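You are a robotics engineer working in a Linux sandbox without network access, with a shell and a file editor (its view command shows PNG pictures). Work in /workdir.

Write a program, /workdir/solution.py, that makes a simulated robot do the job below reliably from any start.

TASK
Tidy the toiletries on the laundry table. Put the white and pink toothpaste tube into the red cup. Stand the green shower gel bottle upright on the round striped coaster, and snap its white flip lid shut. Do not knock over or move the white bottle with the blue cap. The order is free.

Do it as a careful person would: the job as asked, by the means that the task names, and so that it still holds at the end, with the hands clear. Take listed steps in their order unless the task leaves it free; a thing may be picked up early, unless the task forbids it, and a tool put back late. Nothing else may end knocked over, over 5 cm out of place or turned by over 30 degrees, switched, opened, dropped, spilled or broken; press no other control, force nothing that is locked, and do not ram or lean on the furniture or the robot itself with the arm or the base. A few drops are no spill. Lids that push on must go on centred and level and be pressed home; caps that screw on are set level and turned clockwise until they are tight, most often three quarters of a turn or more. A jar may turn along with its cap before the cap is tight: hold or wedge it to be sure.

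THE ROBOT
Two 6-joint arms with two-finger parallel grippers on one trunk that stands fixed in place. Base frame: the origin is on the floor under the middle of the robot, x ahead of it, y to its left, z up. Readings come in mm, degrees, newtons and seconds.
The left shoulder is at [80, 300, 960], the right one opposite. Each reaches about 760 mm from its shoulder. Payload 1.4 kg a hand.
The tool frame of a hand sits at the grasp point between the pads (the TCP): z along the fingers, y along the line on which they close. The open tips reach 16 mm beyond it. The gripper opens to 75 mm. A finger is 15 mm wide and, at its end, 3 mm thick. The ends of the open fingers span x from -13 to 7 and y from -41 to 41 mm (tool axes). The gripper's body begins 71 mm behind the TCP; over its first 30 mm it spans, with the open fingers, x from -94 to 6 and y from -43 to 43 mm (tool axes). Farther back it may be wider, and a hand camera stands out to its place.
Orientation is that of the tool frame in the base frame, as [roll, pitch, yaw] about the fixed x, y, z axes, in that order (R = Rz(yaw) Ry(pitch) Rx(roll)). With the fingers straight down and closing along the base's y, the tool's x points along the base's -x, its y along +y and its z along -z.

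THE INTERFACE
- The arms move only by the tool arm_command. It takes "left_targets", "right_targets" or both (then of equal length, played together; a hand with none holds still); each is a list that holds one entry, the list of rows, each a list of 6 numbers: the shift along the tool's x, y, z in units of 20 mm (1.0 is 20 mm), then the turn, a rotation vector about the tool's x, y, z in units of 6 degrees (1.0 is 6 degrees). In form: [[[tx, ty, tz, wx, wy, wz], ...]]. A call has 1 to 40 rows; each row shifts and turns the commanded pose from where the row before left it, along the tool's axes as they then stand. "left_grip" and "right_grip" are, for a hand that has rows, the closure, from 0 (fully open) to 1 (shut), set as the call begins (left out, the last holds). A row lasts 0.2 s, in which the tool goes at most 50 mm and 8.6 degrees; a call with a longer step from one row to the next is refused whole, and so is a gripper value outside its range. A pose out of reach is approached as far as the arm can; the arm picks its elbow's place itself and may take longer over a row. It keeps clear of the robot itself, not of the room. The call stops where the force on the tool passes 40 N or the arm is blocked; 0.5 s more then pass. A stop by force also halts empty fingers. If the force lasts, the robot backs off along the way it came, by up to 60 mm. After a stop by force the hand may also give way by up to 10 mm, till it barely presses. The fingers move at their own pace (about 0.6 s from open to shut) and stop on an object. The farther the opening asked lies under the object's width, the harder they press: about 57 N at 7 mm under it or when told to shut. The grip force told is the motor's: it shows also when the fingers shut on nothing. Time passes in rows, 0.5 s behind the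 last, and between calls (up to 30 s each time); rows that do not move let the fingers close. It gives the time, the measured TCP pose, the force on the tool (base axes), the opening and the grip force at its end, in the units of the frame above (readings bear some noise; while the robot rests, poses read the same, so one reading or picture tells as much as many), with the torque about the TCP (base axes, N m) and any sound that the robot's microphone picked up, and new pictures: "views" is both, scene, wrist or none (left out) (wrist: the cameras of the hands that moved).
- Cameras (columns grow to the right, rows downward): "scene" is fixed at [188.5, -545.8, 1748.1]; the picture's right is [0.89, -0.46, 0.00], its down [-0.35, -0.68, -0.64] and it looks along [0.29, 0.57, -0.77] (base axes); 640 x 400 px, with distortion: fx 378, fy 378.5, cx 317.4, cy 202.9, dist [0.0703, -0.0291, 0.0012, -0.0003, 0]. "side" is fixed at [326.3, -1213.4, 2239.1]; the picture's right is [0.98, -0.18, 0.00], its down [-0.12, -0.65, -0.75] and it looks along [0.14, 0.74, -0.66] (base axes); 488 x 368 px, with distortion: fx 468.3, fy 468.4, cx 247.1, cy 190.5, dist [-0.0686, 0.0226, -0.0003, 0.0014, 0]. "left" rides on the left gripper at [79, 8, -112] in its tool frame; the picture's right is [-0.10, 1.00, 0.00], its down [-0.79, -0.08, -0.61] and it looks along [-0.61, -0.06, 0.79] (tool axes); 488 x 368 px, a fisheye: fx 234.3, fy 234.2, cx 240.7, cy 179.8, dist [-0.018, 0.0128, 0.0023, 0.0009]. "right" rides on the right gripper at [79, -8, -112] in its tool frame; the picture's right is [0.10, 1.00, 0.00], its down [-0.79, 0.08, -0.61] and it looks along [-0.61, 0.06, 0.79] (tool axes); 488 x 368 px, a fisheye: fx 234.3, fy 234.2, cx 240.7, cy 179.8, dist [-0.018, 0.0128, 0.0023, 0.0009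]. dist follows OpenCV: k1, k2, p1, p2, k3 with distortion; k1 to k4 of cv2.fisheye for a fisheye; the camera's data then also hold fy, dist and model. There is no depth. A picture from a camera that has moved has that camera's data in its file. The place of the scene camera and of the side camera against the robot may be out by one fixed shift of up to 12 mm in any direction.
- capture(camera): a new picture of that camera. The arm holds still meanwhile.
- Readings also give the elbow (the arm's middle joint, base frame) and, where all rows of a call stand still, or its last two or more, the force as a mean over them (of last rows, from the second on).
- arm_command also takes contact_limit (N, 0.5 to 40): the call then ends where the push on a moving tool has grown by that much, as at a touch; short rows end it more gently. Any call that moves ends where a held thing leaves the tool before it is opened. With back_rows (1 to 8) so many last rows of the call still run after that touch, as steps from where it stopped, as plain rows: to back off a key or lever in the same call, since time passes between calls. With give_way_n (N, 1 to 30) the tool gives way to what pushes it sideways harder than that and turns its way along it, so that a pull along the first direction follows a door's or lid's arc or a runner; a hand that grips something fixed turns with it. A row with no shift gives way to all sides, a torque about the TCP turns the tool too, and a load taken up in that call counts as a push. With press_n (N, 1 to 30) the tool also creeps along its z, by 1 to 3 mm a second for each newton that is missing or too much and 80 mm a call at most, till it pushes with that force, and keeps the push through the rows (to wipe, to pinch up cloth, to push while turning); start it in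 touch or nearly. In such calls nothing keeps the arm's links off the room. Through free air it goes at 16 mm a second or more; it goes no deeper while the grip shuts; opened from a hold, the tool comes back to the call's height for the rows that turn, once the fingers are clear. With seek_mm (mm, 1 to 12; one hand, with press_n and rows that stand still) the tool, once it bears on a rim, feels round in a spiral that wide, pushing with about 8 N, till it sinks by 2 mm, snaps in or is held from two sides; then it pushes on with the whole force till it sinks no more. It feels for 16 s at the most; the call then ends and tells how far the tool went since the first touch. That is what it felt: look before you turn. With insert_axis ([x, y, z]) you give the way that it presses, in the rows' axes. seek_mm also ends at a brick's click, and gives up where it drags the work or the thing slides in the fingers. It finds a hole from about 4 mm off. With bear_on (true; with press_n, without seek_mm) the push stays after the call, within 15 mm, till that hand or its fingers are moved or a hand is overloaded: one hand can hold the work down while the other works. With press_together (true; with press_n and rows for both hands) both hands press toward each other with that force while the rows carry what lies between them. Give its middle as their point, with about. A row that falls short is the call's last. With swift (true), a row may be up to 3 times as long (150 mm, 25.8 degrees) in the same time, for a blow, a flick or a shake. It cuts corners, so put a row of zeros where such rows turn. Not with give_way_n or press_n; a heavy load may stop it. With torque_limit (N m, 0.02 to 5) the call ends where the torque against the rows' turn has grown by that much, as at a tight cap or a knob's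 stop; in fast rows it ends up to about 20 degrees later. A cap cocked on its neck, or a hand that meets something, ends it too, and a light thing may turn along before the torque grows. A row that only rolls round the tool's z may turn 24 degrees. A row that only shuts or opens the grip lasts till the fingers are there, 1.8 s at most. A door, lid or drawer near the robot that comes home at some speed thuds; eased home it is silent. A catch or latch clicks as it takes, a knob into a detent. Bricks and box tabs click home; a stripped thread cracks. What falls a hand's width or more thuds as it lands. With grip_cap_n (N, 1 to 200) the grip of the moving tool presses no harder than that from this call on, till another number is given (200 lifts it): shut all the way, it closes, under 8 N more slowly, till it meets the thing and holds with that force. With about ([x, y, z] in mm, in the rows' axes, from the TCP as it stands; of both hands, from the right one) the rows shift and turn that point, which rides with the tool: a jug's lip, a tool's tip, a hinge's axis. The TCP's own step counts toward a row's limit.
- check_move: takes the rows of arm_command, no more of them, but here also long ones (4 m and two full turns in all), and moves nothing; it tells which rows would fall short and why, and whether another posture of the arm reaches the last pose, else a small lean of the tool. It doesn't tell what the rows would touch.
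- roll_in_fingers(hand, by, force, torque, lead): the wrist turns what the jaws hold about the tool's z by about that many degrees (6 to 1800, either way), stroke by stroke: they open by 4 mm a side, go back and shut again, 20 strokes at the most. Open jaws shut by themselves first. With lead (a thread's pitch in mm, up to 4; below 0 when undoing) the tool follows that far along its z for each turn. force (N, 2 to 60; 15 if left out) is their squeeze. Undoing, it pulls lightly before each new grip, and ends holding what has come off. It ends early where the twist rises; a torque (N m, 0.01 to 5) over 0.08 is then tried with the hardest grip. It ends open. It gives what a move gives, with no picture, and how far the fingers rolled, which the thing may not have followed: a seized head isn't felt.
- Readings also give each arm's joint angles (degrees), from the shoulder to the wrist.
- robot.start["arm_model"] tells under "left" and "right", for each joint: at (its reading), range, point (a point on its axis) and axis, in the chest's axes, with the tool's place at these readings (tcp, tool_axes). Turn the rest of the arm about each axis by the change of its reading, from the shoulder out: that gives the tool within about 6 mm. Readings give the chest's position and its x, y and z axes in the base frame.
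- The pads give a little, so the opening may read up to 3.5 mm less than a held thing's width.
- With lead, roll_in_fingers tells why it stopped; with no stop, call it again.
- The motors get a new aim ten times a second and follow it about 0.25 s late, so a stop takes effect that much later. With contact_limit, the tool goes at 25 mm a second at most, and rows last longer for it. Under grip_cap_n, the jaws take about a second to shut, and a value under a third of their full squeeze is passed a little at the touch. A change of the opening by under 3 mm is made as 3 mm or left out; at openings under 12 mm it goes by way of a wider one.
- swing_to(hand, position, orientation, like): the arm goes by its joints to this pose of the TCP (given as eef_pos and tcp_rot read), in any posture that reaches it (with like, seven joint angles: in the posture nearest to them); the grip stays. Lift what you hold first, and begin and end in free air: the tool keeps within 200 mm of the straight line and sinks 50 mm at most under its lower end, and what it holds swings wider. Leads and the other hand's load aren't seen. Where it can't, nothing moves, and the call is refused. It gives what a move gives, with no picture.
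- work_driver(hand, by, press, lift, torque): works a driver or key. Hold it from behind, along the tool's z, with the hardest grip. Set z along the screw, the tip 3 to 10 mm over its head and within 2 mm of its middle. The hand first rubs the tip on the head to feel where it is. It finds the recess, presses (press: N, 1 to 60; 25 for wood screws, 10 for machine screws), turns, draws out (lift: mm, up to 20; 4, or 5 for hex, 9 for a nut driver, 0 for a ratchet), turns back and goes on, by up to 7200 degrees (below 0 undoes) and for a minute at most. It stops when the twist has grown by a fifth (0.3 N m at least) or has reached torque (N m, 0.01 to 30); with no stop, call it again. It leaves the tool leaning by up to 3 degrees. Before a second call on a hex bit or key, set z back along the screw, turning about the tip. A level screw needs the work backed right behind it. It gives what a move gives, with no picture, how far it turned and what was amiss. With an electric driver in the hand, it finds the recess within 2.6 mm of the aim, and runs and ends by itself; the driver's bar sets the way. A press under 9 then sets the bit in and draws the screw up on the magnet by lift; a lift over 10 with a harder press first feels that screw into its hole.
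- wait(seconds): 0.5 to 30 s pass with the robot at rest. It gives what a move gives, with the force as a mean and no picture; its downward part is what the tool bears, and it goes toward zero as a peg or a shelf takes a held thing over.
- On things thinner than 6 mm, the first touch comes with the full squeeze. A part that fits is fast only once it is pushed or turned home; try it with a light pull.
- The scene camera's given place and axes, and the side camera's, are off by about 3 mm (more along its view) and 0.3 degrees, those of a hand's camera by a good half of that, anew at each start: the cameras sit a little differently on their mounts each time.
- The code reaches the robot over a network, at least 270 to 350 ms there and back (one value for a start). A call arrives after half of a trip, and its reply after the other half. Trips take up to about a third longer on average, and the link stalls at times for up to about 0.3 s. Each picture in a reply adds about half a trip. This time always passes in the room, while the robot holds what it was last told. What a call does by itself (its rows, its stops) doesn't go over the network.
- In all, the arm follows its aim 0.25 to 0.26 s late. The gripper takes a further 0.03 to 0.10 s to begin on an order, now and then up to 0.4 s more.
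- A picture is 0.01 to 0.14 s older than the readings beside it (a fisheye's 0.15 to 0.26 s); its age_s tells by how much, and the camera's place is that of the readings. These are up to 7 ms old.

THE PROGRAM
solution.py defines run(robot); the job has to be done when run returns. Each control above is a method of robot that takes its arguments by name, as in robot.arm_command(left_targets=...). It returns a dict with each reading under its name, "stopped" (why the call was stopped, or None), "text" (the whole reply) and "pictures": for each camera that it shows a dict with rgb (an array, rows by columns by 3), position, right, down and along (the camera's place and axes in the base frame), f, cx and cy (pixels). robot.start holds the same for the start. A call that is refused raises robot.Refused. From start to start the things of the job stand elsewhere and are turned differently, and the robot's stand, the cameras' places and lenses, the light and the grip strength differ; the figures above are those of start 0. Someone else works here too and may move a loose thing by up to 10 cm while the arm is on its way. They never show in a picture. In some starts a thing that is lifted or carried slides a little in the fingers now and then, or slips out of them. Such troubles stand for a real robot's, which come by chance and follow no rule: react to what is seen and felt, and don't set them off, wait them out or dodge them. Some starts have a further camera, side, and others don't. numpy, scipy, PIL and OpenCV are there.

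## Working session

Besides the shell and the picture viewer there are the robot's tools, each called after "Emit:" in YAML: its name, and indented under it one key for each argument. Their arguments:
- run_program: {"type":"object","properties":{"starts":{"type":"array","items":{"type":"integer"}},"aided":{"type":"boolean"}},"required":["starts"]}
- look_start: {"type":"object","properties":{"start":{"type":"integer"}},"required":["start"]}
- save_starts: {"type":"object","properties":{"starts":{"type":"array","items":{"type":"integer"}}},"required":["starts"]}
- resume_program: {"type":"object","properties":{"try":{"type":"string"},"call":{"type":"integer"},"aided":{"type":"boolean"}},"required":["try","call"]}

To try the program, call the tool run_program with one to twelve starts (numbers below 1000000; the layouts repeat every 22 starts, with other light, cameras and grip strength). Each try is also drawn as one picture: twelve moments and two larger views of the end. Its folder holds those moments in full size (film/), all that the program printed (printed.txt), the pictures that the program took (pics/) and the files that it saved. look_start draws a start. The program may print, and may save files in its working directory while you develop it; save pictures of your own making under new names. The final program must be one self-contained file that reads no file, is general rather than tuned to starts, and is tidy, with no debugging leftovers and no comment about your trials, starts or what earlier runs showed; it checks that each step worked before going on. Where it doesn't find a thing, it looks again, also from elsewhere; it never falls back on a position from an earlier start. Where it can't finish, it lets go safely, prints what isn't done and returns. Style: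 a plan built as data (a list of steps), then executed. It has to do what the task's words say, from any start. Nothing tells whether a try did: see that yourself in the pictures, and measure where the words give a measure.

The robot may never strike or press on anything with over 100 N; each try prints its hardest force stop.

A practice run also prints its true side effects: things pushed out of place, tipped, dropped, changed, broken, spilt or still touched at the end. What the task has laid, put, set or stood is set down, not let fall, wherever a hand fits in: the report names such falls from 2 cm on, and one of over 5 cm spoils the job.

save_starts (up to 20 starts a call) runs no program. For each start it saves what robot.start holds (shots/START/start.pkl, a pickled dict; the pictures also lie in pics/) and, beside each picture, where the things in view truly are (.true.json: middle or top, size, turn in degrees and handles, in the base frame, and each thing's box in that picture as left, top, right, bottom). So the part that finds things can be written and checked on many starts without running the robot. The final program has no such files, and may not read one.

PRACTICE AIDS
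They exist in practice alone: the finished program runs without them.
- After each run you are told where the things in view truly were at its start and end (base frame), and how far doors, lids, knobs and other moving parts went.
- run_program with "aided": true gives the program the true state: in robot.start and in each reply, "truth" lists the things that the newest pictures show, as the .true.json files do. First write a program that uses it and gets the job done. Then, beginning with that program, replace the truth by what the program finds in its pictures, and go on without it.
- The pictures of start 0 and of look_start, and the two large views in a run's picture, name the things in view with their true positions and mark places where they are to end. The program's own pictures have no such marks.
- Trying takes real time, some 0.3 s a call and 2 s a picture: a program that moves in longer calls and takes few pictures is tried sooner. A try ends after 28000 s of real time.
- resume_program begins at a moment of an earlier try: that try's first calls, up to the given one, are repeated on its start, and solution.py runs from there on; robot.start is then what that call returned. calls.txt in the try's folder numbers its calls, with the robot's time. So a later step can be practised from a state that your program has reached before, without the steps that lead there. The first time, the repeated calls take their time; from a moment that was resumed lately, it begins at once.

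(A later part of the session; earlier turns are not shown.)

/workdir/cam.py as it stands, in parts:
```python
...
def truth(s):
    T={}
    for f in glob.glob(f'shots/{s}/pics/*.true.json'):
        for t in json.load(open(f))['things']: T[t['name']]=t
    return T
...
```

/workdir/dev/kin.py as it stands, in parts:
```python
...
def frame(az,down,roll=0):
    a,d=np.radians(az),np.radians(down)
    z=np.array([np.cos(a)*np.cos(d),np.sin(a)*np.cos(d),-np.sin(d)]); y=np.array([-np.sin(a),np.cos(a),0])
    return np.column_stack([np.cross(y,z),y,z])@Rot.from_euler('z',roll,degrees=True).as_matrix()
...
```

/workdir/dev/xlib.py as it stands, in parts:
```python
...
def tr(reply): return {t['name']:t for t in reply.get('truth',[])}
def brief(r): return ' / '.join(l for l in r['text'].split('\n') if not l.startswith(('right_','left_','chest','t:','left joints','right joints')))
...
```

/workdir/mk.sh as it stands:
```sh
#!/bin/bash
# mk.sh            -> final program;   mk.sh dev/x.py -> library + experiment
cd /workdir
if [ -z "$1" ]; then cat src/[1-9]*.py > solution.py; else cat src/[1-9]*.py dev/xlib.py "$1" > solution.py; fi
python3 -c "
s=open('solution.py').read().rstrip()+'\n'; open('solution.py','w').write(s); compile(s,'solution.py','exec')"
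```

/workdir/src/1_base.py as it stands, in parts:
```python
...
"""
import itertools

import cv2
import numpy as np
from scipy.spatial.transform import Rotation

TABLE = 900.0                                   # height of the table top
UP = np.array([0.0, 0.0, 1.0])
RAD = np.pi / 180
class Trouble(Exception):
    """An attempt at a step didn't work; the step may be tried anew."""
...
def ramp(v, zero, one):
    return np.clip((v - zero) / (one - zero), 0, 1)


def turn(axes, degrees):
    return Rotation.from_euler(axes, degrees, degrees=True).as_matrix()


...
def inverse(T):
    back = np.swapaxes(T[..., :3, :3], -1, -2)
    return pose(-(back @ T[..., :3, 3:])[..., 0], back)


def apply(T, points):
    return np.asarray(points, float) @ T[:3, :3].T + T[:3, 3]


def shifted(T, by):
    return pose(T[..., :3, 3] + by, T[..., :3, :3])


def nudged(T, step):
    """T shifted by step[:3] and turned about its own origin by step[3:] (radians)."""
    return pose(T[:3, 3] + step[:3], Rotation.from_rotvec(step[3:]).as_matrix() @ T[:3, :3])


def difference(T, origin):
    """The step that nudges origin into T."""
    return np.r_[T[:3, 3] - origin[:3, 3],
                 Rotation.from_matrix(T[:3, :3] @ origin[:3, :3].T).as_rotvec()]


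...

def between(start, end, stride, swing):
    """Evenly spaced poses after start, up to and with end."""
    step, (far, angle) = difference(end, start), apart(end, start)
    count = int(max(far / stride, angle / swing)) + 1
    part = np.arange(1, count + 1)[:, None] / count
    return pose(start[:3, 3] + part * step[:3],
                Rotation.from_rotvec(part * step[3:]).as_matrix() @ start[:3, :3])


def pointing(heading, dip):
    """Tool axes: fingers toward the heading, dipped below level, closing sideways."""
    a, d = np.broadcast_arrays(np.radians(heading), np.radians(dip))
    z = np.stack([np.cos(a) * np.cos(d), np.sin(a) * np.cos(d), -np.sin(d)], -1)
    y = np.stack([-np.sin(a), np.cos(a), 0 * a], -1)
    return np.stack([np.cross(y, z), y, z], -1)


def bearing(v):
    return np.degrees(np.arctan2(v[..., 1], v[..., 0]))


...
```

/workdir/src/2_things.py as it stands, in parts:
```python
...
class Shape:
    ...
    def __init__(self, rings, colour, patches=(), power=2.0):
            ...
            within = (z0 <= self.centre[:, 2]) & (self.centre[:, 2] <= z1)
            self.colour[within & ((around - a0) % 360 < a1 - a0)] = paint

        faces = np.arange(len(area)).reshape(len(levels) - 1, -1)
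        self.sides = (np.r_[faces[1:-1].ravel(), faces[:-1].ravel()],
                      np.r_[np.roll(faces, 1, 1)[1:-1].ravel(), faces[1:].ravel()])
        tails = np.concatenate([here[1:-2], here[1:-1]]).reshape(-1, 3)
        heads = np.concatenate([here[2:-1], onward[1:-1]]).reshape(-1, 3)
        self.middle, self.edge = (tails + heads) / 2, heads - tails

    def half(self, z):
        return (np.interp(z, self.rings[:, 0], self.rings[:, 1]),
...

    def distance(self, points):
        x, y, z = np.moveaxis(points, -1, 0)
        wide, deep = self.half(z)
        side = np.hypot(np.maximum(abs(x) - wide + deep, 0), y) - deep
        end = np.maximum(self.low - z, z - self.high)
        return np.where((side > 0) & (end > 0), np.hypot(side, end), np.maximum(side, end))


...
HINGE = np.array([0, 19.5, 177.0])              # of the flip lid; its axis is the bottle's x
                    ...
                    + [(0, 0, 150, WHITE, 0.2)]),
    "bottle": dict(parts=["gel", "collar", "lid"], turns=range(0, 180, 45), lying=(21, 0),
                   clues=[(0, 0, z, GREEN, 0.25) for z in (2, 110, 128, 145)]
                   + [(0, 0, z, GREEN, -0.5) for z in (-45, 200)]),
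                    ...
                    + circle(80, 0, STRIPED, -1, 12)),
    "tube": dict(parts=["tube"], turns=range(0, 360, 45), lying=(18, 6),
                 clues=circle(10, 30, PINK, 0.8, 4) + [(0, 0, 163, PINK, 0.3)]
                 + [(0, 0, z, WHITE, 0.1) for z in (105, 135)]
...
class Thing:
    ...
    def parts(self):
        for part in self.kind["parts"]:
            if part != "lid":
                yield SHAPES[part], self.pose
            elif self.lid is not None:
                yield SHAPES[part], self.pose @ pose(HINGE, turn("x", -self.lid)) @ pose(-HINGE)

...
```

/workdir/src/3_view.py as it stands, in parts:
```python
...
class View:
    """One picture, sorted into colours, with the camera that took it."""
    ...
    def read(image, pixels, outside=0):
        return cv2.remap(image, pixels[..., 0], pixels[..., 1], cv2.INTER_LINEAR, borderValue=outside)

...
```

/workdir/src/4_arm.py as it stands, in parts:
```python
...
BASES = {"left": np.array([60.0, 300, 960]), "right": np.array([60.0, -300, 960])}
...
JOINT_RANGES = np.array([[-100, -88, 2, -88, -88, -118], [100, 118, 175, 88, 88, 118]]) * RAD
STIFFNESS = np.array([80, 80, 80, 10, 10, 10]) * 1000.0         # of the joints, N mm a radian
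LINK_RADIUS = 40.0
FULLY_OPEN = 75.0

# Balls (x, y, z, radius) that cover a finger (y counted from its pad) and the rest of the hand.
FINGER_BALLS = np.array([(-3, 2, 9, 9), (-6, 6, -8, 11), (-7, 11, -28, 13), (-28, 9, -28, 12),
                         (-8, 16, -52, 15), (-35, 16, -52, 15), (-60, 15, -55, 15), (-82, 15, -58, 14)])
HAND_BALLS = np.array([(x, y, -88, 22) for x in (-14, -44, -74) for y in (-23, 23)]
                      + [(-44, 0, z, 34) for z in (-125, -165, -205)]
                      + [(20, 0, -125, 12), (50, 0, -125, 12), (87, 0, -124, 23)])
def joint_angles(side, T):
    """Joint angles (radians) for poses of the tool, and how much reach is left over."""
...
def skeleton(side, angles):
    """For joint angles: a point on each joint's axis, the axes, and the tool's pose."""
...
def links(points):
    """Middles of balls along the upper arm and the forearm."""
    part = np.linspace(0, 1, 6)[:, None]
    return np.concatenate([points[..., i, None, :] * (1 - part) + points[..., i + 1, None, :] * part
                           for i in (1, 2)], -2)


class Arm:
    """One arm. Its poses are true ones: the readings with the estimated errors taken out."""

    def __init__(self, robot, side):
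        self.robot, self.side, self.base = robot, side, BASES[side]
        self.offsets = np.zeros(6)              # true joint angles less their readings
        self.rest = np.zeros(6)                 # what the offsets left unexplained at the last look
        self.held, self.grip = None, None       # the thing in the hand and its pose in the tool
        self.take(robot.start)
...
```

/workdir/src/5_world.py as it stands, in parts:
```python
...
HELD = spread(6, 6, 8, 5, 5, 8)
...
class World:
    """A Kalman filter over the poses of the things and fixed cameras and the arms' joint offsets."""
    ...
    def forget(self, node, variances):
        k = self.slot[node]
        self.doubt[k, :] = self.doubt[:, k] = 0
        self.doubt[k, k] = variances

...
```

```bash
cd /workdir; python3 - <<'E'
p='src/1_base.py'; s=open(p).read()
s=s.replace("""import itertools

import cv2
import numpy as np
""","""import itertools
from collections import namedtuple

import cv2
import numpy as np
from scipy.sparse.csgraph import dijkstra
from scipy.spatial.distance import cdist
""")
s=s.replace('''def nudged(T, step):''','''def backed(T, by):
    """T drawn back along its own z."""
    return shifted(T, -by * T[..., :3, 2])


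def nudged(T, step):''')
s=s.replace('''def between(start''','''def effort(poses, others):
    """A length that stands for the shift and the turn between poses."""
    cosine = ((poses[..., :3, :3] * others[..., :3, :3]).sum((-1, -2)) - 1) / 2
    return np.hypot(np.linalg.norm(poses[..., :3, 3] - others[..., :3, 3], axis=-1),
                    150 * np.arccos(np.clip(cosine, -1, 1)))


def between(start''')
s=s.replace('''def bearing(v):''','''def grid(*ranges):
    """All combinations of these values, as one flat array for each."""
    return [values.ravel() for values in np.meshgrid(*ranges, indexing="ij")]


def bearing(v):''')
open(p,'w').write(s)

p='src/2_things.py'; s=open(p).read()
s=s.replace('''        self.middle, self.edge = (tails + heads) / 2, heads - tails
''','''        self.middle, self.edge = (tails + heads) / 2, heads - tails
        self.skin = here[np.linspace(1, len(levels) - 2, len(levels) // 5 + 2).astype(int), ::6].reshape(-1, 3)
''')
s=s.replace('''turns=range(0, 180, 45), lying=(21, 0),''','''turns=range(0, 180, 45), lying=(21, 0),
                   weight=2.5, middle=75, squeeze=45,''')
s=s.replace('''turns=range(0, 360, 45), lying=(18, 6),''','''turns=range(0, 360, 45), lying=(18, 6),
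                 weight=1.0, middle=55, squeeze=14,''')
s=s.replace('''    def distance(self, points):
        return np.min(''','''    def skin(self):
        """Points spread over its surface, in its own frame."""
        return np.concatenate([apply(inverse(self.pose) @ T, shape.skin) for shape, T in self.parts()])

    def distance(self, points):
        return np.min(''')
open(p,'w').write(s)

p='src/4_arm.py'; s=open(p).read()
i=s.index('class Arm:')
s=s[:i]+'''def levers(side, T, point):
    """The torque on each joint for each newton that this point of the tool lifts."""
    points, axes, _ = skeleton(side, joint_angles(side, T)[0])
    place = T[..., :3, :3] @ point + T[..., :3, 3]
    return np.cross(axes, place[..., None, :] - points)[..., 2]


class Arm:
    """One arm. Its poses are true ones: the readings with the estimated errors taken out."""

    def __init__(self, robot, side):
        self.robot, self.side, self.base = robot, side, BASES[side]
        self.offsets = np.zeros(6)              # true joint angles less their readings
        self.rest = np.zeros(6)                 # what the offsets left unexplained at the last look
        self.held, self.grip = None, None       # the thing in the hand and its pose in the tool
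        self.lift = 0.0                         # upward force that the command is set to exert
        self.clicks = 0
        self.take(robot.start)
        self.mount = inverse(self.reading) @ View(robot.start["pictures"][side], None).told

    def take(self, reply):
        self.reply = reply
        self.reading = pose(reply[self.side + "_eef_pos"], turn("xyz", reply[self.side + "_tcp_rot"]))
        self.opening = reply[self.side + "_opening"]
        self.clicks += "click" in str(reply.get("heard"))

    def model(self):
        return skeleton(self.side, joint_angles(self.side, self.reading)[0] + self.offsets)

    @property
    def pose(self):
        return nudged(self.model()[2], self.rest)

    def angles_for(self, T, lift=0.0):
        """The joint angles to ask for so that the tool truly comes to T, exerting this lift.

        The joints are springs: they have to be wound up by the torque that they are to give.
        """
        point = FINGERTIP if self.held is None else apply(self.grip, self.held.kind["middle"] * UP)
        T = pose(T[..., :3, 3] - self.rest[:3], Rotation.from_rotvec(-self.rest[3:]).as_matrix() @ T[..., :3, :3])
        return joint_angles(self.side, T)[0] - self.offsets + lift * levers(self.side, T, point) / STIFFNESS

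    def leeway(self, T, lift=0.0):
        """For poses of the tool: the least room left in reach (mm) and in the joints (degrees)."""
        T = shifted(T, DROOP * UP)
        angles = self.angles_for(T, lift)
        room = np.minimum(angles - JOINT_RANGES[0], JOINT_RANGES[1] - angles) / RAD
        return np.minimum(joint_angles(self.side, T)[1], room.min(-1))

    def balls(self, T, opening):
        """Middles and radii of balls that cover fingers, hand and arm, for poses of the tool."""
        finger = FINGER_BALLS + [0, opening / 2, 0, 0]
        hand = np.concatenate([finger, finger * [1, -1, 1, 1], HAND_BALLS])
        points, axes, _ = skeleton(self.side, joint_angles(self.side, T)[0])
        motor = points[..., 4:5, :] + 68 * axes[..., 4:5, :]
        middles = np.concatenate([hand[:, :3] @ np.swapaxes(T[..., :3, :3], -1, -2) + T[..., None, :3, 3],
                                  motor, links(points)], -2)
        return middles, np.r_[hand[:, 3], np.full(middles.shape[-2] - len(hand), LINK_RADIUS)]

    def send(self, way, stride=25.0, still=1, lift=None, opening=None, **options):
        """Sends the tool through these poses, while the lift changes evenly to a new one.

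        Gives the reason if the move ended early.
        """
        poses = [self.pose]
        for goal in way:
            poses += list(between(poses[-1], goal, stride, stride / 4))
        lift = self.lift if lift is None else lift
        poses += [poses[-1]] * (still + int(abs(lift - self.lift) + 1 - len(poses) > 0) * int(abs(lift - self.lift)))
        lifts = np.interp(np.arange(len(poses)), [0, max(len(poses) - 1 - still, 1)], [self.lift, lift])
        aims = skeleton(self.side, self.angles_for(np.array(poses), lifts[:, None]))[2]
        rows, last = [], aims[0]
        for aim in aims[1:]:
            for T in between(last, aim, 45, 8):
                step, last = inverse(last) @ T, T
                twist = Rotation.from_matrix(step[:3, :3]).as_rotvec(degrees=True)
                rows.append(np.r_[step[:3, 3] / 20, twist / 6].tolist())
        if opening is not None:
            options[self.side + "_grip"] = float(np.clip(1 - opening / FULLY_OPEN, 0, 1))
        self.lift = lift
        for first in range(0, len(rows), 40):
            reply = self.robot.arm_command(**{self.side + "_targets": [rows[first:first + 40]]}, **options)
            self.take(reply)
            if reply["stopped"]:
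                self.lift = 0.0
                return reply["stopped"]
            if "out of reach" in reply["text"]:
                return "out of reach"
        return None

    def move(self, way, **options):
        stopped = self.send(way, **options)
        if stopped:
            raise Trouble(f"the {self.side} arm stopped: {stopped}")

    def settle(self, goal, within=1.5):
        """Takes out what friction and droop have left between the tool and its goal."""
        for _ in range(3):
            if effort(self.pose, goal) > within:
                self.move([goal], stride=10)


'''
s=s.replace('''FULLY_OPEN = 75.0
''','''DROOP = 10.0                                    # the command lies about this far over the tool
FULLY_OPEN = 75.0
FINGERTIP = np.array([6.0, 0, 16])              # the lowest edge of the shut fingers
''')
open(p,'w').write(s)
E
cat > src/6_ways.py <<'E'
# ---------------------------------------------------------------- finding a way

class Room:
    """Tells how clear a pose is and finds ways between poses."""

    def __init__(self, world):
        self.world, self.random = world, np.random.default_rng(1)
        self.low = self.high = None             # corners of the part of the table that is in use

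    def note_table(self):
        places = np.array([thing.place for thing in self.world.known]).reshape(-1, 3)
        self.low, self.high = places.min(0, initial=1000), places.max(0, initial=-1000)

    def furniture(self, points):
        """Distances to the table and to the zones beside, behind and above the work."""
        x, y, z = np.moveaxis(points, -1, 0)
        left, right = max(420, self.high[1] + 130), min(-385, self.low[1] - 115)
        return [z - TABLE + 5, left - y, 890 - x,
                np.maximum.reduce([y - right, 340 - x, z - 1180]),
                np.maximum.reduce([left - 100 - y, 240 - x, 1285 - z]),
                np.maximum(690 - x, 1285 - z)]

    def clearance(self, arm, tools, opening, load=None, ignore=()):
        """For poses of the tool: how far the arm and its load (thing, grip) keep from all else."""
        middles, radii = arm.balls(tools, opening)
        if load is not None:
            thing, grip = load
            skin = apply(grip, thing.skin()) @ np.swapaxes(tools[..., :3, :3], -1, -2) + tools[..., None, :3, 3]
            middles, radii = np.concatenate([middles, skin], -2), np.r_[radii, np.zeros(skin.shape[-2])]
            ignore = (*ignore, thing)
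        gaps = self.furniture(middles)
        gaps += [thing.distance(middles) for thing in self.world.known if thing not in ignore]
        other = next(other for other in self.world.arms.values() if other is not arm)
        centres, sizes = other.balls(other.pose, FULLY_OPEN)
        gaps.append((cdist(middles.reshape(-1, 3), centres) - sizes - 10).min(1).reshape(gaps[0].shape))
        return (np.min(gaps, 0) - radii).min(-1)

    def stopovers(self, arm, start, goal):
        """Poses that a way from start to goal might pass through."""
        ends, count = np.array([start, goal]), 60
        near = [shifted(backed(ends, back), up * UP) for back in (0, 60) for up in (0, 40, 110)][1:]
        part = self.random.uniform(0, 1, count)
        line = between(start, goal, 5, 2)
        some = line[(part * len(line)).astype(int)]
        places = some[:, :3, 3] + self.random.uniform([-130, -130, 0], [60, 130, 1], (count, 3)) \
            + np.outer(self.random.uniform(0, 1, count) ** 2, [0, 0, 230])
        heading = bearing(places - arm.base) + self.random.uniform(-35, 35, count)
        if arm.held is None:
            axes = pointing(heading, self.random.uniform(10, 70, count))
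        else:
            now = bearing(some[:, :3, 1]) - 90
            axes = np.array([turn("z", angle) for angle in heading - now]) @ some[:, :3, :3]
        poses = np.concatenate([*near, pose(places, axes)])
        return poses[np.linalg.norm((poses[:, :3, 3] - arm.base)[:, :2], axis=1) > 170]

    def way(self, arm, goal, opening):
        """Poses that lead the tool to the goal, as clear of everything as can be had."""
        start, load = arm.pose, arm.held and (arm.held, arm.grip)
        ends = np.array([start, goal])
        end_gaps, end_leeway = self.clearance(arm, ends, opening, load), arm.leeway(ends, arm.lift)

        def passable(poses, margin):
            away = effort(poses[:, None], ends)
            return ((self.clearance(arm, poses, opening, load) > (end_gaps - 2 + 0.2 * away).min(1, initial=margin))
                    & (arm.leeway(poses, arm.lift) > (end_leeway - 0.5 + 0.03 * away).min(1, initial=3)))

        for margin in (28, 28, 18, 10):
            nodes = self.stopovers(arm, start, goal)
            nodes = np.concatenate([ends, nodes[passable(nodes, margin)]])
            height = np.maximum(nodes[:, 2, 3] - ends[:, 2, 3].min(), 0) * (load is not None)
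            cost = effort(nodes[:, None], nodes) * (1 + np.add.outer(height, height) / 150) + 30
            checked = set()
            while True:
                total, before = dijkstra(cost, indices=1, return_predecessors=True)
                if total[0] > 1e5:
                    break
                path = [0]
                while path[-1] != 1:
                    path.append(before[path[-1]])
                for a, b in set(zip(path, path[1:])) - checked:
                    checked.add((a, b))
                    if not passable(between(nodes[a], nodes[b], 12, 4), margin).all():
                        cost[a, b] = cost[b, a] = 1e6
                        break
                else:
                    return list(nodes[path[1:]])
        raise Trouble(f"no clear way for the {arm.side} arm")


E
cat > src/7_choices.py <<'E'
# ---------------------------------------------------------------- where to grip, where to let go

Aims = namedtuple("Aims", "final entry cost support")   # poses of a thing; it comes in by entry
Carry = namedtuple("Carry", "cost arm grasp")
Release = namedtuple("Release", "cost final entry")     # poses of the tool
STAND_OFF = 65.0                                        # the hand comes and goes straight this far
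HOVER = 25.0


def standing_on(place, support=None):
    """Aims that stand a thing upright at this place."""
    final = pose(place, [turn("z", yaw) for yaw in range(0, 360, 10)])
    return Aims(final, shifted(final, HOVER * UP), np.zeros(len(final)), support)


def on_coaster(world, arm):
    coaster = world.things["coaster"]
    return standing_on(apply(coaster.pose, 8 * UP), coaster)


def in_cup(world, arm):
    """Aims that slide the tube into the cup: upright, or leaning to the arm to spare its reach."""
    cup = world.things["cup"]
    heading = bearing(cup.place - arm.base)
    final, entry, cost = [], [], []
    for lean, off_middle, depth, price in ((0, 0, 81, 0), (8, 5, 80, 4), (15, 10, 77, 10),
                                           (22, 12, 66, 22), (30, 12, 52, 45)):
        mouth = cup.pose @ pose(axes=turn("z", heading - bearing(cup.pose[:3, 0]))) \
            @ pose([-off_middle, 0, 89.5], turn("y", -lean))
        for yaw in range(0, 360, 10):
            T = mouth @ pose(axes=turn("z", yaw))
            final.append(backed(T, depth / np.cos(lean * RAD)))
            entry.append(backed(T, -18 - 17 * np.tan(lean * RAD)))
            cost.append(price)
    return Aims(np.array(final), np.array(entry), np.array(cost), cup)


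def grasps(thing):
    """Poses of the tool in which its fingers can shut on the thing, and what speaks against each."""
    heights = (168,) if thing.name == "bottle" else (112, 124)
    heading, dip, height = grid(np.arange(0, 360, 10.0), np.arange(0, 65, 7.5), heights)
    tools = pose(apply(thing.pose, np.outer(height, UP)), pointing(heading, dip))
    askew = np.degrees(np.arccos(np.clip(abs(tools[:, :3, 1] @ thing.pose[:3, 1]), 0, 1)))
    if thing.name == "bottle":
        return tools, 12 * ramp(askew, 35, 10) + abs(dip - 25) / 5
    cost = askew / 2 + abs(dip - 25) / 5 + (height - 112) / 4
    return tools[askew < 36], cost[askew < 36]


def tightness(leeway, gap):
    """What speaks against poses that leave little leeway or clearance."""
    return np.where((leeway > 2) & (gap > 6), 25 * ramp(leeway, 18, 0) ** 2 + 40 * ramp(gap, 35, 5) ** 2, np.inf)


def best_release(room, arm, thing, grip, aims, start, limit=np.inf):
    """The best way to bring the thing, so held, to one of the aims, or None."""
    final, entry = aims.final @ inverse(grip), aims.entry @ inverse(grip)
    leeway = np.minimum.reduce([arm.leeway(final), arm.leeway(entry, thing.kind["weight"]),
                                arm.leeway(backed(final, STAND_OFF))])
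    cost = aims.cost + effort(entry, start) / 25
    k = np.flatnonzero(cost + tightness(leeway, np.inf) < limit)
    k = k[np.argsort((cost + tightness(leeway, np.inf))[k])[:25]]
    if not len(k):
        return None
    ways = np.array([final[k], entry[k], backed(final[k], STAND_OFF)])
    gap = np.minimum(room.clearance(arm, ways, 60, ignore=[thing]).min(0),
                     room.clearance(arm, shifted(entry[k], 30 * UP), 0, (thing, grip)))
    cost = cost[k] + tightness(leeway[k], gap)
    best = k[cost.argmin()]
    return Release(cost.min(), final[best], entry[best]) if cost.min() < limit else None


def best_carry(room, thing, goal):
    """The best arm and grasp with which to bring the thing to its goal, or None."""
    best = Carry(np.inf, None, None)
    tools, own_cost = grasps(thing)
    for arm in room.world.arms.values():
        ways = np.array([tools, backed(tools, STAND_OFF), shifted(tools, HOVER * UP)])
        leeway = np.minimum(arm.leeway(ways).min(0), arm.leeway(ways[2], thing.kind["weight"]))
        k = np.flatnonzero(leeway > 2)
        if not len(k):
            continue
        gap = room.clearance(arm, ways[:, k], FULLY_OPEN, ignore=[thing]).min(0)
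        cost = own_cost[k] + tightness(leeway[k], gap) + effort(ways[1, k], arm.pose) / 25
        aims = goal(room.world, arm)
        for grasp, so_far in zip(tools[k[cost.argsort()]], np.sort(cost)):
            if so_far >= best.cost:
                break
            grip = inverse(grasp) @ thing.pose
            release = best_release(room, arm, thing, grip, aims, grasp, best.cost - so_far)
            if release:
                best = Carry(so_far + release.cost, arm, grasp)
    return best if best.arm else None


def lid_arc(bottle, axes, angles):
    """Poses of the tool whose fingertips lie on the outside of the lid at these angles."""
    tips = apply(bottle.pose, [HINGE + turn("x", -angle) @ [0, -29, 7.4] for angle in angles])
    return pose(tips[:, None] - axes @ FINGERTIP, axes)


def behind_lid(bottle, axes):
    """Poses from which the fingertips start to push the lid."""
    angle = max(bottle.lid, 20) + 10
    return shifted(lid_arc(bottle, axes, [angle])[0], bottle.pose[:3, :3] @ turn("x", 20 - angle) @ [0, 0, 30])


def best_push(room, bottle):
    """The arm and tool axes that can press hardest on the lid, or None."""
    found = []
    for arm in room.world.arms.values():
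        aside, dip = grid(np.arange(-60, 61, 10.0), np.arange(20, 61, 5.0))
        axes = pointing(bearing(bottle.place - arm.base) + aside, dip)
        start = behind_lid(bottle, axes)
        ways = np.array([*lid_arc(bottle, axes, [0, 60]), start, shifted(start, 15 * UP)])
        leeway = np.minimum(arm.leeway(ways).min(0), arm.leeway(ways[0], -28) + 2)
        gap = room.clearance(arm, ways, 0, ignore=[bottle]).min(0)
        strength = MOST_WIND_UP / abs(levers(arm.side, ways[0], FINGERTIP) / STIFFNESS).max(-1)
        cost = (tightness(leeway, gap) / 3 - np.minimum(strength, 30) + abs(aside) / 20
                + effort(start, arm.pose) / 100)
        found.append((cost.min(), arm, axes[cost.argmin()]))
    cost, arm, axes = min(found, key=lambda option: option[0])
    return (arm, axes) if cost < np.inf else None


E
sed -i 's/^LINK_RADIUS = 40.0$/MOST_WIND_UP = 16 * RAD                         # beyond this a joint counts as blocked\nLINK_RADIUS = 40.0/' src/4_arm.py
cat > dev/t2.py <<'E'
# offline: plans from true places for saved starts
import sys,time; sys.path[:0]=['/workdir']
from cam import *
import glob as G
for f in sorted(G.glob('/workdir/src/[1-9]*.py')): exec(compile(open(f).read(),f,'exec'))
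np.set_printoptions(precision=1,suppress=True,linewidth=200)
NAMES={'bottle':'shower gel bottle','tube':'toothpaste tube','cup':'glazed cup','coaster':'beaded coaster','cleaner':'cream cleaner'}
class R0:
    def __init__(s,d): s.start=d
def hd(arm,T): 
    z=T[:3,2]; return '%s h%4.0f d%3.0f'%(arm.side[0],(bearing(z)-bearing(T[:3,3]-arm.base)+180)%360-180,-np.degrees(np.arcsin(z[2])))
def true_world(s):
    d=load(s); T=truth(s); w=World(R0(d))
    for n,t in w.things.items(): t.pose=pose(T[NAMES[n]]['centre'][:2]+[900],turn('z',T[NAMES[n]]['yaw']))
    w.things['bottle'].lid=70; room=Room(w); room.note_table(); return w,room
if __name__=='__main__':
  for s in range(int(sys.argv[1]),int(sys.argv[2])):
    w,room=true_world(s); t0=time.process_time(); o='%2d'%s
    for a in w.arms.values():
        g=pose(a.base+[200,0,170],pointing(0,50))
        try: o+=' park%d'%len(room.way(a,g,75))
        except Trouble as e: o+=' NOPARK'
        a.reading=g
    B=w.things['bottle']; p=best_push(room,B)
    if p: T=lid_arc(B,p[1][None],[0])[0,0]; o+=' | lid '+hd(p[0],T)+' %2.0fN'%(MOST_WIND_UP/abs(levers(p[0].side,T,FINGERTIP)/STIFFNESS).max())
    else: o+=' | NOPUSH'
    B.lid=0
    for t,goal in ((B,on_coaster),(w.things['tube'],in_cup)):
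        c=best_carry(room,t,goal)
        if not c: o+=' | %s NONE'%t.name; continue
        a=c.arm; grip=inverse(c.grasp)@t.pose; r=best_release(room,a,t,grip,goal(w,a),c.grasp); home=a.reading
        o+=' | %s c%3.0f %s -> %s'%(t.name[:3],c.cost,hd(a,c.grasp),hd(a,r.final))
        try:
            n=len(room.way(a,backed(c.grasp,STAND_OFF),75)); a.reading=shifted(c.grasp,HOVER*UP); a.held,a.grip=t,grip
            way=room.way(a,r.entry,20); o+=' way %d,%d up%3.0f'%(n,len(way),max(T[2,3] for T in way)-c.grasp[2,3])
        except Trouble as e: o+=' NOWAY'
        a.held=None; a.reading=home; t.pose=r.final@grip; o+=' lean%2.0f lw%2.0f'%(t.lean,min(a.leeway(r.final),a.leeway(r.entry)))
    print(o,'%.1fs'%(time.process_time()-t0))
E
export OPENBLAS_NUM_THREADS=1; python3 dev/t2.py 0 22
```

```text
 0 park1 park1 | lid l h  51 d 25 25N | bot c 36 l h  24 d 22 -> l h  25 d 22 way 1,1 up 33 lean 0 lw58 | tub c 48 r h -46 d 22 -> r h   2 d  8 way 1,3 up115 lean15 lw16 0.9s
 1 park1 park1 | lid l h  51 d 30 28N | bot c 32 l h  28 d 22 -> l h  19 d 22 way 1,1 up 33 lean 0 lw65 | tub c 61 r h  50 d  7 -> r h  27 d  7 way 1,3 up115 lean 0 lw22 0.5s
 2 park2 park1 | lid l h  40 d 20 17N | bot c 36 l h   9 d  7 -> l h  -2 d  7 way 1,1 up 33 lean 0 lw17 | tub c 49 r h   4 d 15 -> r h  -5 d  0 way 1,2 up116 lean15 lw28 0.6s
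 3 park2 park2 | lid l h -52 d 30 28N | bot c 30 l h  35 d 22 -> l h  42 d 22 way 1,1 up 33 lean 0 lw39 | tub c 58 r h -56 d  7 -> r h -41 d  7 way 1,2 up143 lean 0 lw36 0.7s
 4 park2 park1 | lid l h  51 d 20 25N | bot c 29 l h   4 d 15 -> l h  -0 d 15 way 1,1 up 33 lean 0 lw16 | tub c 79 r h  19 d 22 -> r h   3 d  1 way 1,2 up104 lean22 lw 2 0.7s
 5 park2 park1 | lid l h  40 d 20 18N | bot c 35 l h -28 d  7 -> l h  -3 d  8 way 2,1 up 33 lean 0 lw38 | tub c 48 r h -40 d 15 -> r h -10 d  0 way 1,3 up131 lean15 lw16 0.9s
 6 park2 park1 | lid r h -41 d 25 19N | bot c 40 l h  12 d  0 -> l h  -8 d -0 way 1,1 up 33 lean 0 lw26 | tub c 48 r h -54 d 15 -> r h -23 d 15 way 1,2 up125 lean 0 lw24 0.5s
 7 park2 park1 | lid l h  52 d 20 24N | bot c 37 l h -13 d 22 -> l h  27 d 23 way 1,1 up 33 lean 0 lw56 | tub c 42 r h  14 d  7 -> r h  12 d -0 way 1,2 up117 lean 8 lw18 0.8s
 8 park2 park1 | lid l h  51 d 25 26N | bot c 26 l h  19 d 15 -> l h  29 d 15 way 2,1 up 33 lean 0 lw47 | tub c 45 r h  -4 d  7 -> r h  -8 d -0 way 1,2 up135 lean 8 lw20 0.5s
 9 park2 park1 | lid l h  51 d 30 28N | bot c 25 l h  22 d 22 -> l h  28 d 22 way 1,1 up 33 lean 0 lw20 | tub c 49 r h -48 d 15 -> r h  -6 d  0 way 1,2 up147 lean15 lw22 0.6s
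10 park2 park1 | lid r h -51 d 25 25N | bot c 37 l h  37 d 15 -> l h   4 d 15 way 1,1 up 33 lean 0 lw20 | tub c 49 r h   7 d 15 -> r h  -5 d  0 way 1,2 up114 lean15 lw23 0.6s
11 park2 park1 | lid l h  52 d 35 29N | bot c 31 l h  50 d 22 -> l h  26 d 22 way 1,1 up 33 lean 0 lw29 | tub c 54 l h   1 d  7 -> l h -17 d -0 way 1,3 up117 lean 8 lw21 0.6s
12 park2 park1 | lid l h  31 d 20 15N | bot c 29 l h  14 d 22 -> l h   4 d 22 way 1,1 up 33 lean 0 lw24 | tub c 51 r h  26 d 22 -> r h   4 d  8 way 1,2 up115 lean15 lw24 0.5s
13 park2 park1 | lid l h  51 d 20 25N | bot c 27 l h  28 d 22 -> l h  24 d 22 way 1,1 up 33 lean 0 lw58 | tub c 35 r h -27 d 22 -> r h -30 d 22 way 1,2 up142 lean 0 lw21 0.9s
14 park1 park1 | lid l h  51 d 25 25N | bot c 26 l h  10 d 22 -> l h  14 d 22 way 1,1 up 33 lean 0 lw16 | tub c 42 l h -50 d 15 -> l h  -7 d 15 way 1,2 up117 lean 0 lw18 0.5s
15 park1 park1 | lid l h  42 d 20 18N | bot c 36 l h  30 d 22 -> l h  26 d 22 way 1,1 up 33 lean 0 lw57 | tub c 55 l h -33 d 15 -> l h   1 d  0 way 1,2 up115 lean15 lw16 0.7s
16 park2 park1 | lid l h  52 d 25 27N | bot c 30 l h  23 d 22 -> l h  15 d 22 way 1,1 up 33 lean 0 lw70 | tub c 53 r h  14 d 15 -> r h   1 d  7 way 1,2 up116 lean 8 lw20 0.6s
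17 park2 park1 | lid r h -51 d 25 25N | bot c 35 l h  28 d 22 -> l h  28 d 22 way 1,1 up 33 lean 0 lw52 | tub c 46 r h  19 d 22 -> r h -13 d 22 way 1,2 up120 lean 0 lw42 0.7s
18 park2 park1 | lid l h  52 d 25 26N | bot c 37 l h -20 d  0 -> l h -20 d -0 way 2,1 up 33 lean 0 lw20 | tub c 44 r h  11 d  7 -> r h  -2 d  7 way 1,3 up115 lean 0 lw22 0.6s
19 park2 park1 | lid l h -52 d 25 26N | bot c 33 l h  19 d 22 -> l h  10 d 22 way 1,1 up 33 lean 0 lw17 | tub c 58 r h   7 d 15 -> r h  -6 d  0 way 1,2 up107 lean15 lw25 0.5s
20 park2 park1 | lid l h  52 d 30 28N | bot c 31 l h  -2 d 22 -> l h  37 d 22 way 1,1 up 33 lean 0 lw43 | tub c 43 r h -55 d 15 -> r h  -7 d  7 way 1,2 up116 lean 8 lw21 0.6s
21 park2 park1 | lid l h -22 d 55 29N | bot c 23 l h  -0 d 22 -> l h  11 d 22 way 1,1 up 33 lean 0 lw73 | tub c 35 r h  -8 d 22 -> r h -28 d 22 way 1,2 up110 lean 0 lw31 0.5s
```

```bash
cd /workdir; python3 - <<'E'
p='src/4_arm.py'; s=open(p).read()
i=s.index("        lift = self.lift if lift is None"); j=s.index("        if opening is not None:")
s=s[:i]+'''        lift = self.lift if lift is None else lift
        poses += [poses[-1]] * (int(abs(lift - self.lift)) + 2 - len(poses))
        lifts = np.linspace(self.lift, lift, len(poses))[:, None]
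        last, *aims = skeleton(self.side, self.angles_for(np.array(poses), lifts))[2]
        rows = []
        for aim in aims:
            for T in between(last, aim, 45, 8):
                step, last = inverse(last) @ T, T
                twist = Rotation.from_matrix(step[:3, :3]).as_rotvec(degrees=True)
                rows.append(np.r_[step[:3, 3] / 20, twist / 6].tolist())
        rows += [[0.0] * 6] * still
'''+s[j:]
open(p,'w').write(s)
p='src/7_choices.py'; s=open(p).read()
s=s.replace('''def best_release(''','''def detour(start, poses):
    """What speaks against going to these poses rather than staying at the start."""
    way = effort(start, poses)
    return way / 25 + 5 * ramp(way, NEAR, 2 * NEAR)


def best_release(''')
s=s.replace("effort(entry, start) / 25","detour(start, entry)").replace("effort(ways[1, k], arm.pose) / 25","detour(arm.pose, ways[1, k])").replace("effort(start, arm.pose) / 100)","detour(arm.pose, start) / 3)")
s=s.replace("HOVER = 25.0\n","HOVER = 25.0\nNEAR = 14.0                                             # a pose this near needs no new look\n")
s=s.replace('''    angle = max(bottle.lid, 20) + 10
    return shifted(lid_arc(bottle, axes, [angle])[0], bottle.pose[:3, :3] @ turn("x", 20 - angle) @ [0, 0, 30])
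''','''    if bottle.lid <= FOLDED:
        return shifted(lid_arc(bottle, axes, [0])[0], 25 * UP)
    outward = bottle.pose[:3, :3] @ turn("x", -bottle.lid) @ UP
    return shifted(lid_arc(bottle, axes, [bottle.lid])[0], 35 * outward)
''').replace("HOVER = 25.0\n","HOVER = 25.0\nFOLDED = 20                                             # a lid open no wider can be pressed from above\n")
s=s.replace('''    """The arm and tool axes that can press hardest on the lid, or None."""''','''    """The arm, and the pose from which, that can press hardest on the lid, or None."""''')
s=s.replace("found.append((cost.min(), arm, axes[cost.argmin()]))","found.append((cost.min(), arm, start[cost.argmin()]))").replace('''    cost, arm, axes = min(found, key=lambda option: option[0])
    return (arm, axes) if''','''    cost, arm, start = min(found, key=lambda option: option[0])
    return (arm, start) if''').replace("np.arange(20, 61, 5.0)","np.arange(15, 61, 5.0)")
open(p,'w').write(s)
p='dev/t2.py'; s=open(p).read()
s=s.replace("p[1][None]","p[1][None,:3,:3]")
open(p,'w').write(s)
E
cat > src/8_work.py <<'E'
# ---------------------------------------------------------------- doing the work

class Worker:
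    def __init__(self, robot):
        self.world = World(robot)
        self.room = Room(self.world)
        self.arms = list(self.world.arms.values())
        self.bottle, self.tube = self.world.things["bottle"], self.world.things["tube"]
        self.lid_clicked = False

    def travel(self, arm, goal, opening=None):
        way = self.room.way(arm, goal, arm.opening if opening is None else opening)
        arm.move(way, opening=opening, stride=25 if arm.held is None else 16)

    def park(self, arm):
        goal = pose(arm.base + [200, 0, 170], pointing(-arm.base[1] / 15, 50))
        if effort(arm.pose, goal) > 40:
            self.travel(arm, goal)

    def approach(self, choose, opening=None):
        """Goes to the pose that choose names and looks from there, until the choice stays the same."""
        for visit in range(8):
            arm, ready, choice = choose()
            if visit and effort(arm.pose, ready) < NEAR:
                arm.settle(ready)
                return arm, choice
            for other in self.arms:
                if other is not arm:
                    self.park(other)
            self.travel(arm, ready, opening)
            self.world.look(arm)
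        raise Trouble("the things don't keep still")

    # ------------------------------------------------------------ looking

    def all_found(self):
        return all(thing.pose is not None for thing in self.world.things.values())

    def survey(self):
        if not self.world.known:
            self.world.look()
            self.room.note_table()
        for arm in self.arms:
            self.park(arm)
        self.world.look(*self.arms)
        self.room.note_table()

    # ------------------------------------------------------------ the lid

    def choose_push(self):
        push = best_push(self.room, self.bottle)
        if push is None:
            raise Trouble("no arm reaches the lid")
        return *push, push[1][None, :3, :3]

    def fold_lid(self):
        arm, axes = self.approach(self.choose_push, opening=0)
        if self.bottle.lid > FOLDED:
            arc = lid_arc(self.bottle, axes, np.arange(self.bottle.lid, 9, -10))[:, 0]
            arm.move(arc, stride=6)
            arm.settle(arc[-1], within=3)
            arm.move([shifted(arc[-1], 20 * UP)], stride=10)
            self.world.look(arm)

    def press_lid(self):
        arm, axes = self.approach(self.choose_push, opening=0)
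        touch = lid_arc(self.bottle, axes, [4])[0, 0]
        arm.settle(shifted(touch, 6 * UP))
        arm.move([touch], stride=4)
        clicks = arm.clicks
        for force in range(2, 34, 2):
            here = shifted(touch, (arm.pose[2, 3] - touch[2, 3]) * UP)
            stopped = arm.send([here], lift=-force, still=2)
            off = arm.pose[:3, 3] - touch[:3, 3]
            if stopped or arm.clicks > clicks or np.hypot(*off[:2]) > 10 or off[2] < -10 - force / 2:
                break
        arm.move([], lift=0)
        arm.move([shifted(arm.pose, 40 * UP)], stride=10)
        self.lid_clicked = arm.clicks > clicks
        self.world.look(arm)

    # ------------------------------------------------------------ carrying

    def take_up(self, thing, goal):
        def choose():
            carry = best_carry(self.room, thing, goal)
            if carry is None:
                raise Trouble(f"no arm can carry the {thing.name} there")
            return carry.arm, backed(carry.grasp, STAND_OFF), carry.grasp

        arm, grasp = self.approach(choose, opening=FULLY_OPEN)
        arm.move([backed(grasp, 25)], stride=12)
        arm.settle(backed(grasp, 25), within=3)
        arm.move([grasp], stride=8)
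        arm.settle(grasp)
        arm.move([], opening=0, still=8, grip_cap_n=thing.kind["squeeze"])
        if arm.opening < 2:
            raise Trouble(f"the fingers missed the {thing.name}")
        arm.held, arm.grip = thing, inverse(arm.pose) @ thing.pose
        raised = shifted(arm.pose, HOVER * UP)
        arm.move([], lift=thing.kind["weight"])
        arm.move([raised], stride=8)
        arm.settle(raised, within=5)
        self.world.look(arm)
        return arm

    def set_down(self, arm, goal):
        thing = arm.held

        def choose():
            release = best_release(self.room, arm, thing, arm.grip, goal(self.world, arm), arm.pose)
            if release is None:
                raise Trouble(f"the {thing.name} can't be put there as it is held")
            return arm, release.entry, release

        _, release = self.approach(choose)
        almost = shifted(release.final, 4 * UP)
        arm.move([almost], stride=8)
        arm.settle(almost, within=2.5)
        arm.move([shifted(release.final, -1 * UP)], lift=0, stride=4, still=2)
        thing.pose = arm.pose @ arm.grip
        arm.move([], opening=min(arm.opening + 40, FULLY_OPEN), still=3)
        arm.held = None
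        self.world.forget(thing, HELD)
        arm.move([backed(shifted(arm.pose, 4 * UP), STAND_OFF)], stride=10)
        self.world.look(arm)

    def carry(self, thing, goal):
        self.set_down(self.take_up(thing, goal), goal)

    def bottle_on_coaster(self):
        foot = apply(inverse(self.world.things["coaster"].pose), self.bottle.place)
        return self.bottle.lean < 6 and np.hypot(*foot[:2]) < 20

    def tube_in_cup(self):
        foot = apply(inverse(self.world.things["cup"].pose), self.tube.place)
        return self.tube.lean < 45 and np.hypot(*foot[:2]) < 35 and foot[2] < 50


E
cat > src/9_plan.py <<'E'
# ---------------------------------------------------------------- the plan

Step = namedtuple("Step", "goal do done")

PLAN = [
    Step("find the things", Worker.survey, lambda w: w.all_found()),
    Step("fold the flip lid down", Worker.fold_lid, lambda w: w.lid_clicked or w.bottle.lid <= FOLDED),
    Step("snap the flip lid shut", Worker.press_lid, lambda w: w.lid_clicked),
    Step("stand the gel bottle on the coaster", lambda w: w.carry(w.bottle, on_coaster), Worker.bottle_on_coaster),
    Step("put the toothpaste tube into the cup", lambda w: w.carry(w.tube, in_cup), Worker.tube_in_cup),
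]


def run(robot):
    worker = Worker(robot)
    for step in PLAN:
        for attempt in range(3):
            if step.done(worker):
                break
            try:
                step.do(worker)
            except Trouble as trouble:
                print(f"{step.goal}: {trouble}")
                return
    worker.survey()
    for step in PLAN:
        print("done:" if step.done(worker) else "NOT done:", step.goal)
E
cat > dev/log.py <<'E'

# ---- development logging (not part of the final program)
import pickle, copy, sys, time
_log=open('log.txt','w',buffering=1)
def L(*a): print(*a,file=_log)
_looks=[]
class _Spy:
    def __init__(s,r): s.r=r; s.start=r.start; s.n=0; s.truth=tr(r.start); s.pics={}; s.t=0
    def capture(s,**k):
        o=s.r.capture(**k); s.n+=1; s.truth.update(tr(o)); s.fresh.update(tr(o)); s.pics[k['camera']]=s.n; return o
    def arm_command(s,**k):
        o=s.r.arm_command(**k); s.n+=1; s.t=o['t']; return o
    def __getattr__(s,n): return getattr(s.r,n)
def snapshot(w):
    d=dict(doubt=w.doubt.copy(),cams={c.name:c.pose.copy() for c in w.cameras})
    d['things']={n:{k:copy.deepcopy(v) for k,v in vars(t).items() if k!='kind'} for n,t in w.things.items()}
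    d['arms']={n:{k:(v.name if isinstance(v,Thing) else copy.deepcopy(v)) for k,v in vars(a).items() if k not in('robot','reply')} for n,a in w.arms.items()}
    return d
def errs(w,T):
    o=''
    for n,t in w.things.items():
        if t.pose is None: o+=' | %s LOST'%n[:3]; continue
        o+=' | %s%s'%(n[:3],'' if t.seen else '?')
        if NAMES[n] in T:
            q=T[NAMES[n]]; e=apply(t.pose,{'bottle':87.5,'tube':82.3,'cup':44.7,'coaster':4,'cleaner':103}[n]*UP)-q['centre']
            o+=' %.0f %.0f %.0f'%tuple(e+0.01)
            if n in('bottle','tube'): o+=' l%.0f/%s'%(t.lean,q['tilt'])
        else: o+=' @%.0f %.0f %.0f l%.0f'%(*t.place,t.lean)
    return o+' | lid %s/%s'%(w.things['bottle'].lid,T.get('shower gel bottle flip lid',{}).get('now'))
_look=World.look
def look(w,*arms,**k):
    r=w.robot; r.pics={}; r.fresh={}; before=snapshot(w); t0=time.process_time()
    out=_look(w,*arms,**k)
    _looks.append(dict(before=before,arms=[a.side for a in arms],pics=r.pics,truth=r.fresh)); pickle.dump(_looks,open('looks.pkl','wb'))
    L('LOOK%d #%d %s %.1fs'%(len(_looks)-1,r.n,''.join(a.side[0] for a in arms),time.process_time()-t0)+errs(w,r.fresh))
    return out
World.look=look
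_send=Arm.send
def send(a,way,**k):
    st=_send(a,way,**k); e=difference(a.pose,way[-1]) if len(way) else np.zeros(6)
    L('   %s#%d t%.0f %s n%d'%(a.side[0],a.robot.n,a.robot.t,sys._getframe(2 if sys._getframe(1).f_code.co_name=='move' else 1).f_code.co_name,len(way)),a.pose[:3,3].round().astype(int),'e',e[:3],'%.1f'%(np.linalg.norm(e[3:])/RAD),'lift',a.lift,'Fz',a.reply[a.side+'_wrist_force'][2],'op',a.opening,a.reply[a.side+'_grasp_force'],brief(a.reply))
    return st
Arm.send=send
_run=run
def run(robot): _run(_Spy(robot))
E
./mk.sh dev/log.py; cat > lg.sh <<'E'
#!/bin/bash
# lg.sh START [RUN]: the log of that start in the newest run
d=$(ls -d /workdir/runs/${2}*_start$1 | tail -1); echo "== $d"; cut -c1-${W:-200} $d/log.txt
E
chmod +x lg.sh
```

```text
(no output)
```

Emit:
run_program:
  starts: [0]
  aided: true

```text
start 0: the program ran to its end; ended at 170 s after 114 calls; force stops 0; side effects: none; picture: runs/013_start0/film.png
truly, at the start (base frame, mm): toothpaste tube middle [511.0, -172.0, 982.0], turned -32.0 degrees; glazed cup middle [665.0, 116.0, 945.0], turned 91.0 degrees; shower gel bottle middle [479.0, 14.0, 988.0], turned 72.0 degrees; beaded coaster middle [568.0, 329.0, 904.0], turned 100.0 degrees; shower gel bottle flip lid middle [464.0, 19.0, 1097.0], turned to 70.0 degrees (shut 0.0, open 150.0); cream cleaner middle [938.0, 197.0, 1003.0], turned 153.0 degrees; laundry table right drawer middle [566.0, -373.0, 798.0], slid to 0.0 (shut 0.0, open 270.0); laundry table left drawer middle [566.0, 132.0, 798.0], slid to 0.0 (shut 0.0, open 270.0); spray bottle middle [500.0, -640.0, 1035.0], turned -90.0 degrees
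truly, at the end (base frame, mm): toothpaste tube middle [665.0, 119.0, 987.0], turned -26.0 degrees; glazed cup middle [665.0, 116.0, 945.0], turned 91.0 degrees; shower gel bottle middle [567.0, 330.0, 995.0], turned 71.0 degrees; beaded coaster middle [568.0, 329.0, 904.0], turned 100.0 degrees; shower gel bottle flip lid middle [567.0, 330.0, 1088.0], turned to -0.0 degrees (shut 0.0, open 150.0); cream cleaner middle [938.0, 197.0, 1003.0], turned 153.0 degrees; fuse box main breaker middle [364.0, 450.0, 1381.0], turned to 28.0 degrees (shut -28.0, open 28.0); fuse box lights breaker middle [390.0, 455.0, 1379.0], turned to 28.0 degrees (shut -28.0, open 28.0); fuse box sockets breaker middle [408.0, 455.0, 1379.0], turned to 28.0 degrees (shut -28.0, open 28.0); fuse box cover middle [480.0, 434.0, 1357.0], turned to -0.0 degrees (shut 0.0, open 100.0); spray bottle trigger middle [500.0, -603.0, 1125.0], turned to -0.0 degrees (shut 0.0, open 20.0); fuse box oven breaker middle [570.0, 455.0, 1379.0], turned to 28.0 degrees (shut -28.0, open 28.0); spray bottle middle [500.0, -640.0, 1035.0], turned -90.0 degrees
truly, parts that move: shower gel bottle flip lid turns from 0 (shut) to 150 (open) degrees: 70 at the start, -0 to 70 on the way, -0 at the end; laundry table right drawer slides from 0 (shut) to 270 (open) mm: 0 at the start, 0 to 0 on the way, 0 at the end; laundry table left drawer slides from 0 (shut) to 270 (open) mm: 0 at the start, 0 to 0 on the way, 0 at the end; fuse box cover turns from 0 (shut) to 100 (open) degrees: -0 at the start, -0 to -0 on the way, -0 at the end; fuse box lights breaker turns from -28 (shut) to 28 (open) degrees: 28 at the start, 28 to 28 on the way, 28 at the end; fuse box sockets breaker turns from -28 (shut) to 28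 (open) degrees: 28 at the start, 28 to 28 on the way, 28 at the end; spray bottle trigger turns from 0 (shut) to 20 (open) degrees: -0 at the start, -0 to -0 on the way, -0 at the end; fuse box oven breaker turns from -28 (shut) to 28 (open) degrees: 28 at the start, 28 to 28 on the way, 28 at the end
done: find the things
done: fold the flip lid down
done: snap the flip lid shut
done: stand the gel bottle on the coaster
done: put the toothpaste tube into the cup
```

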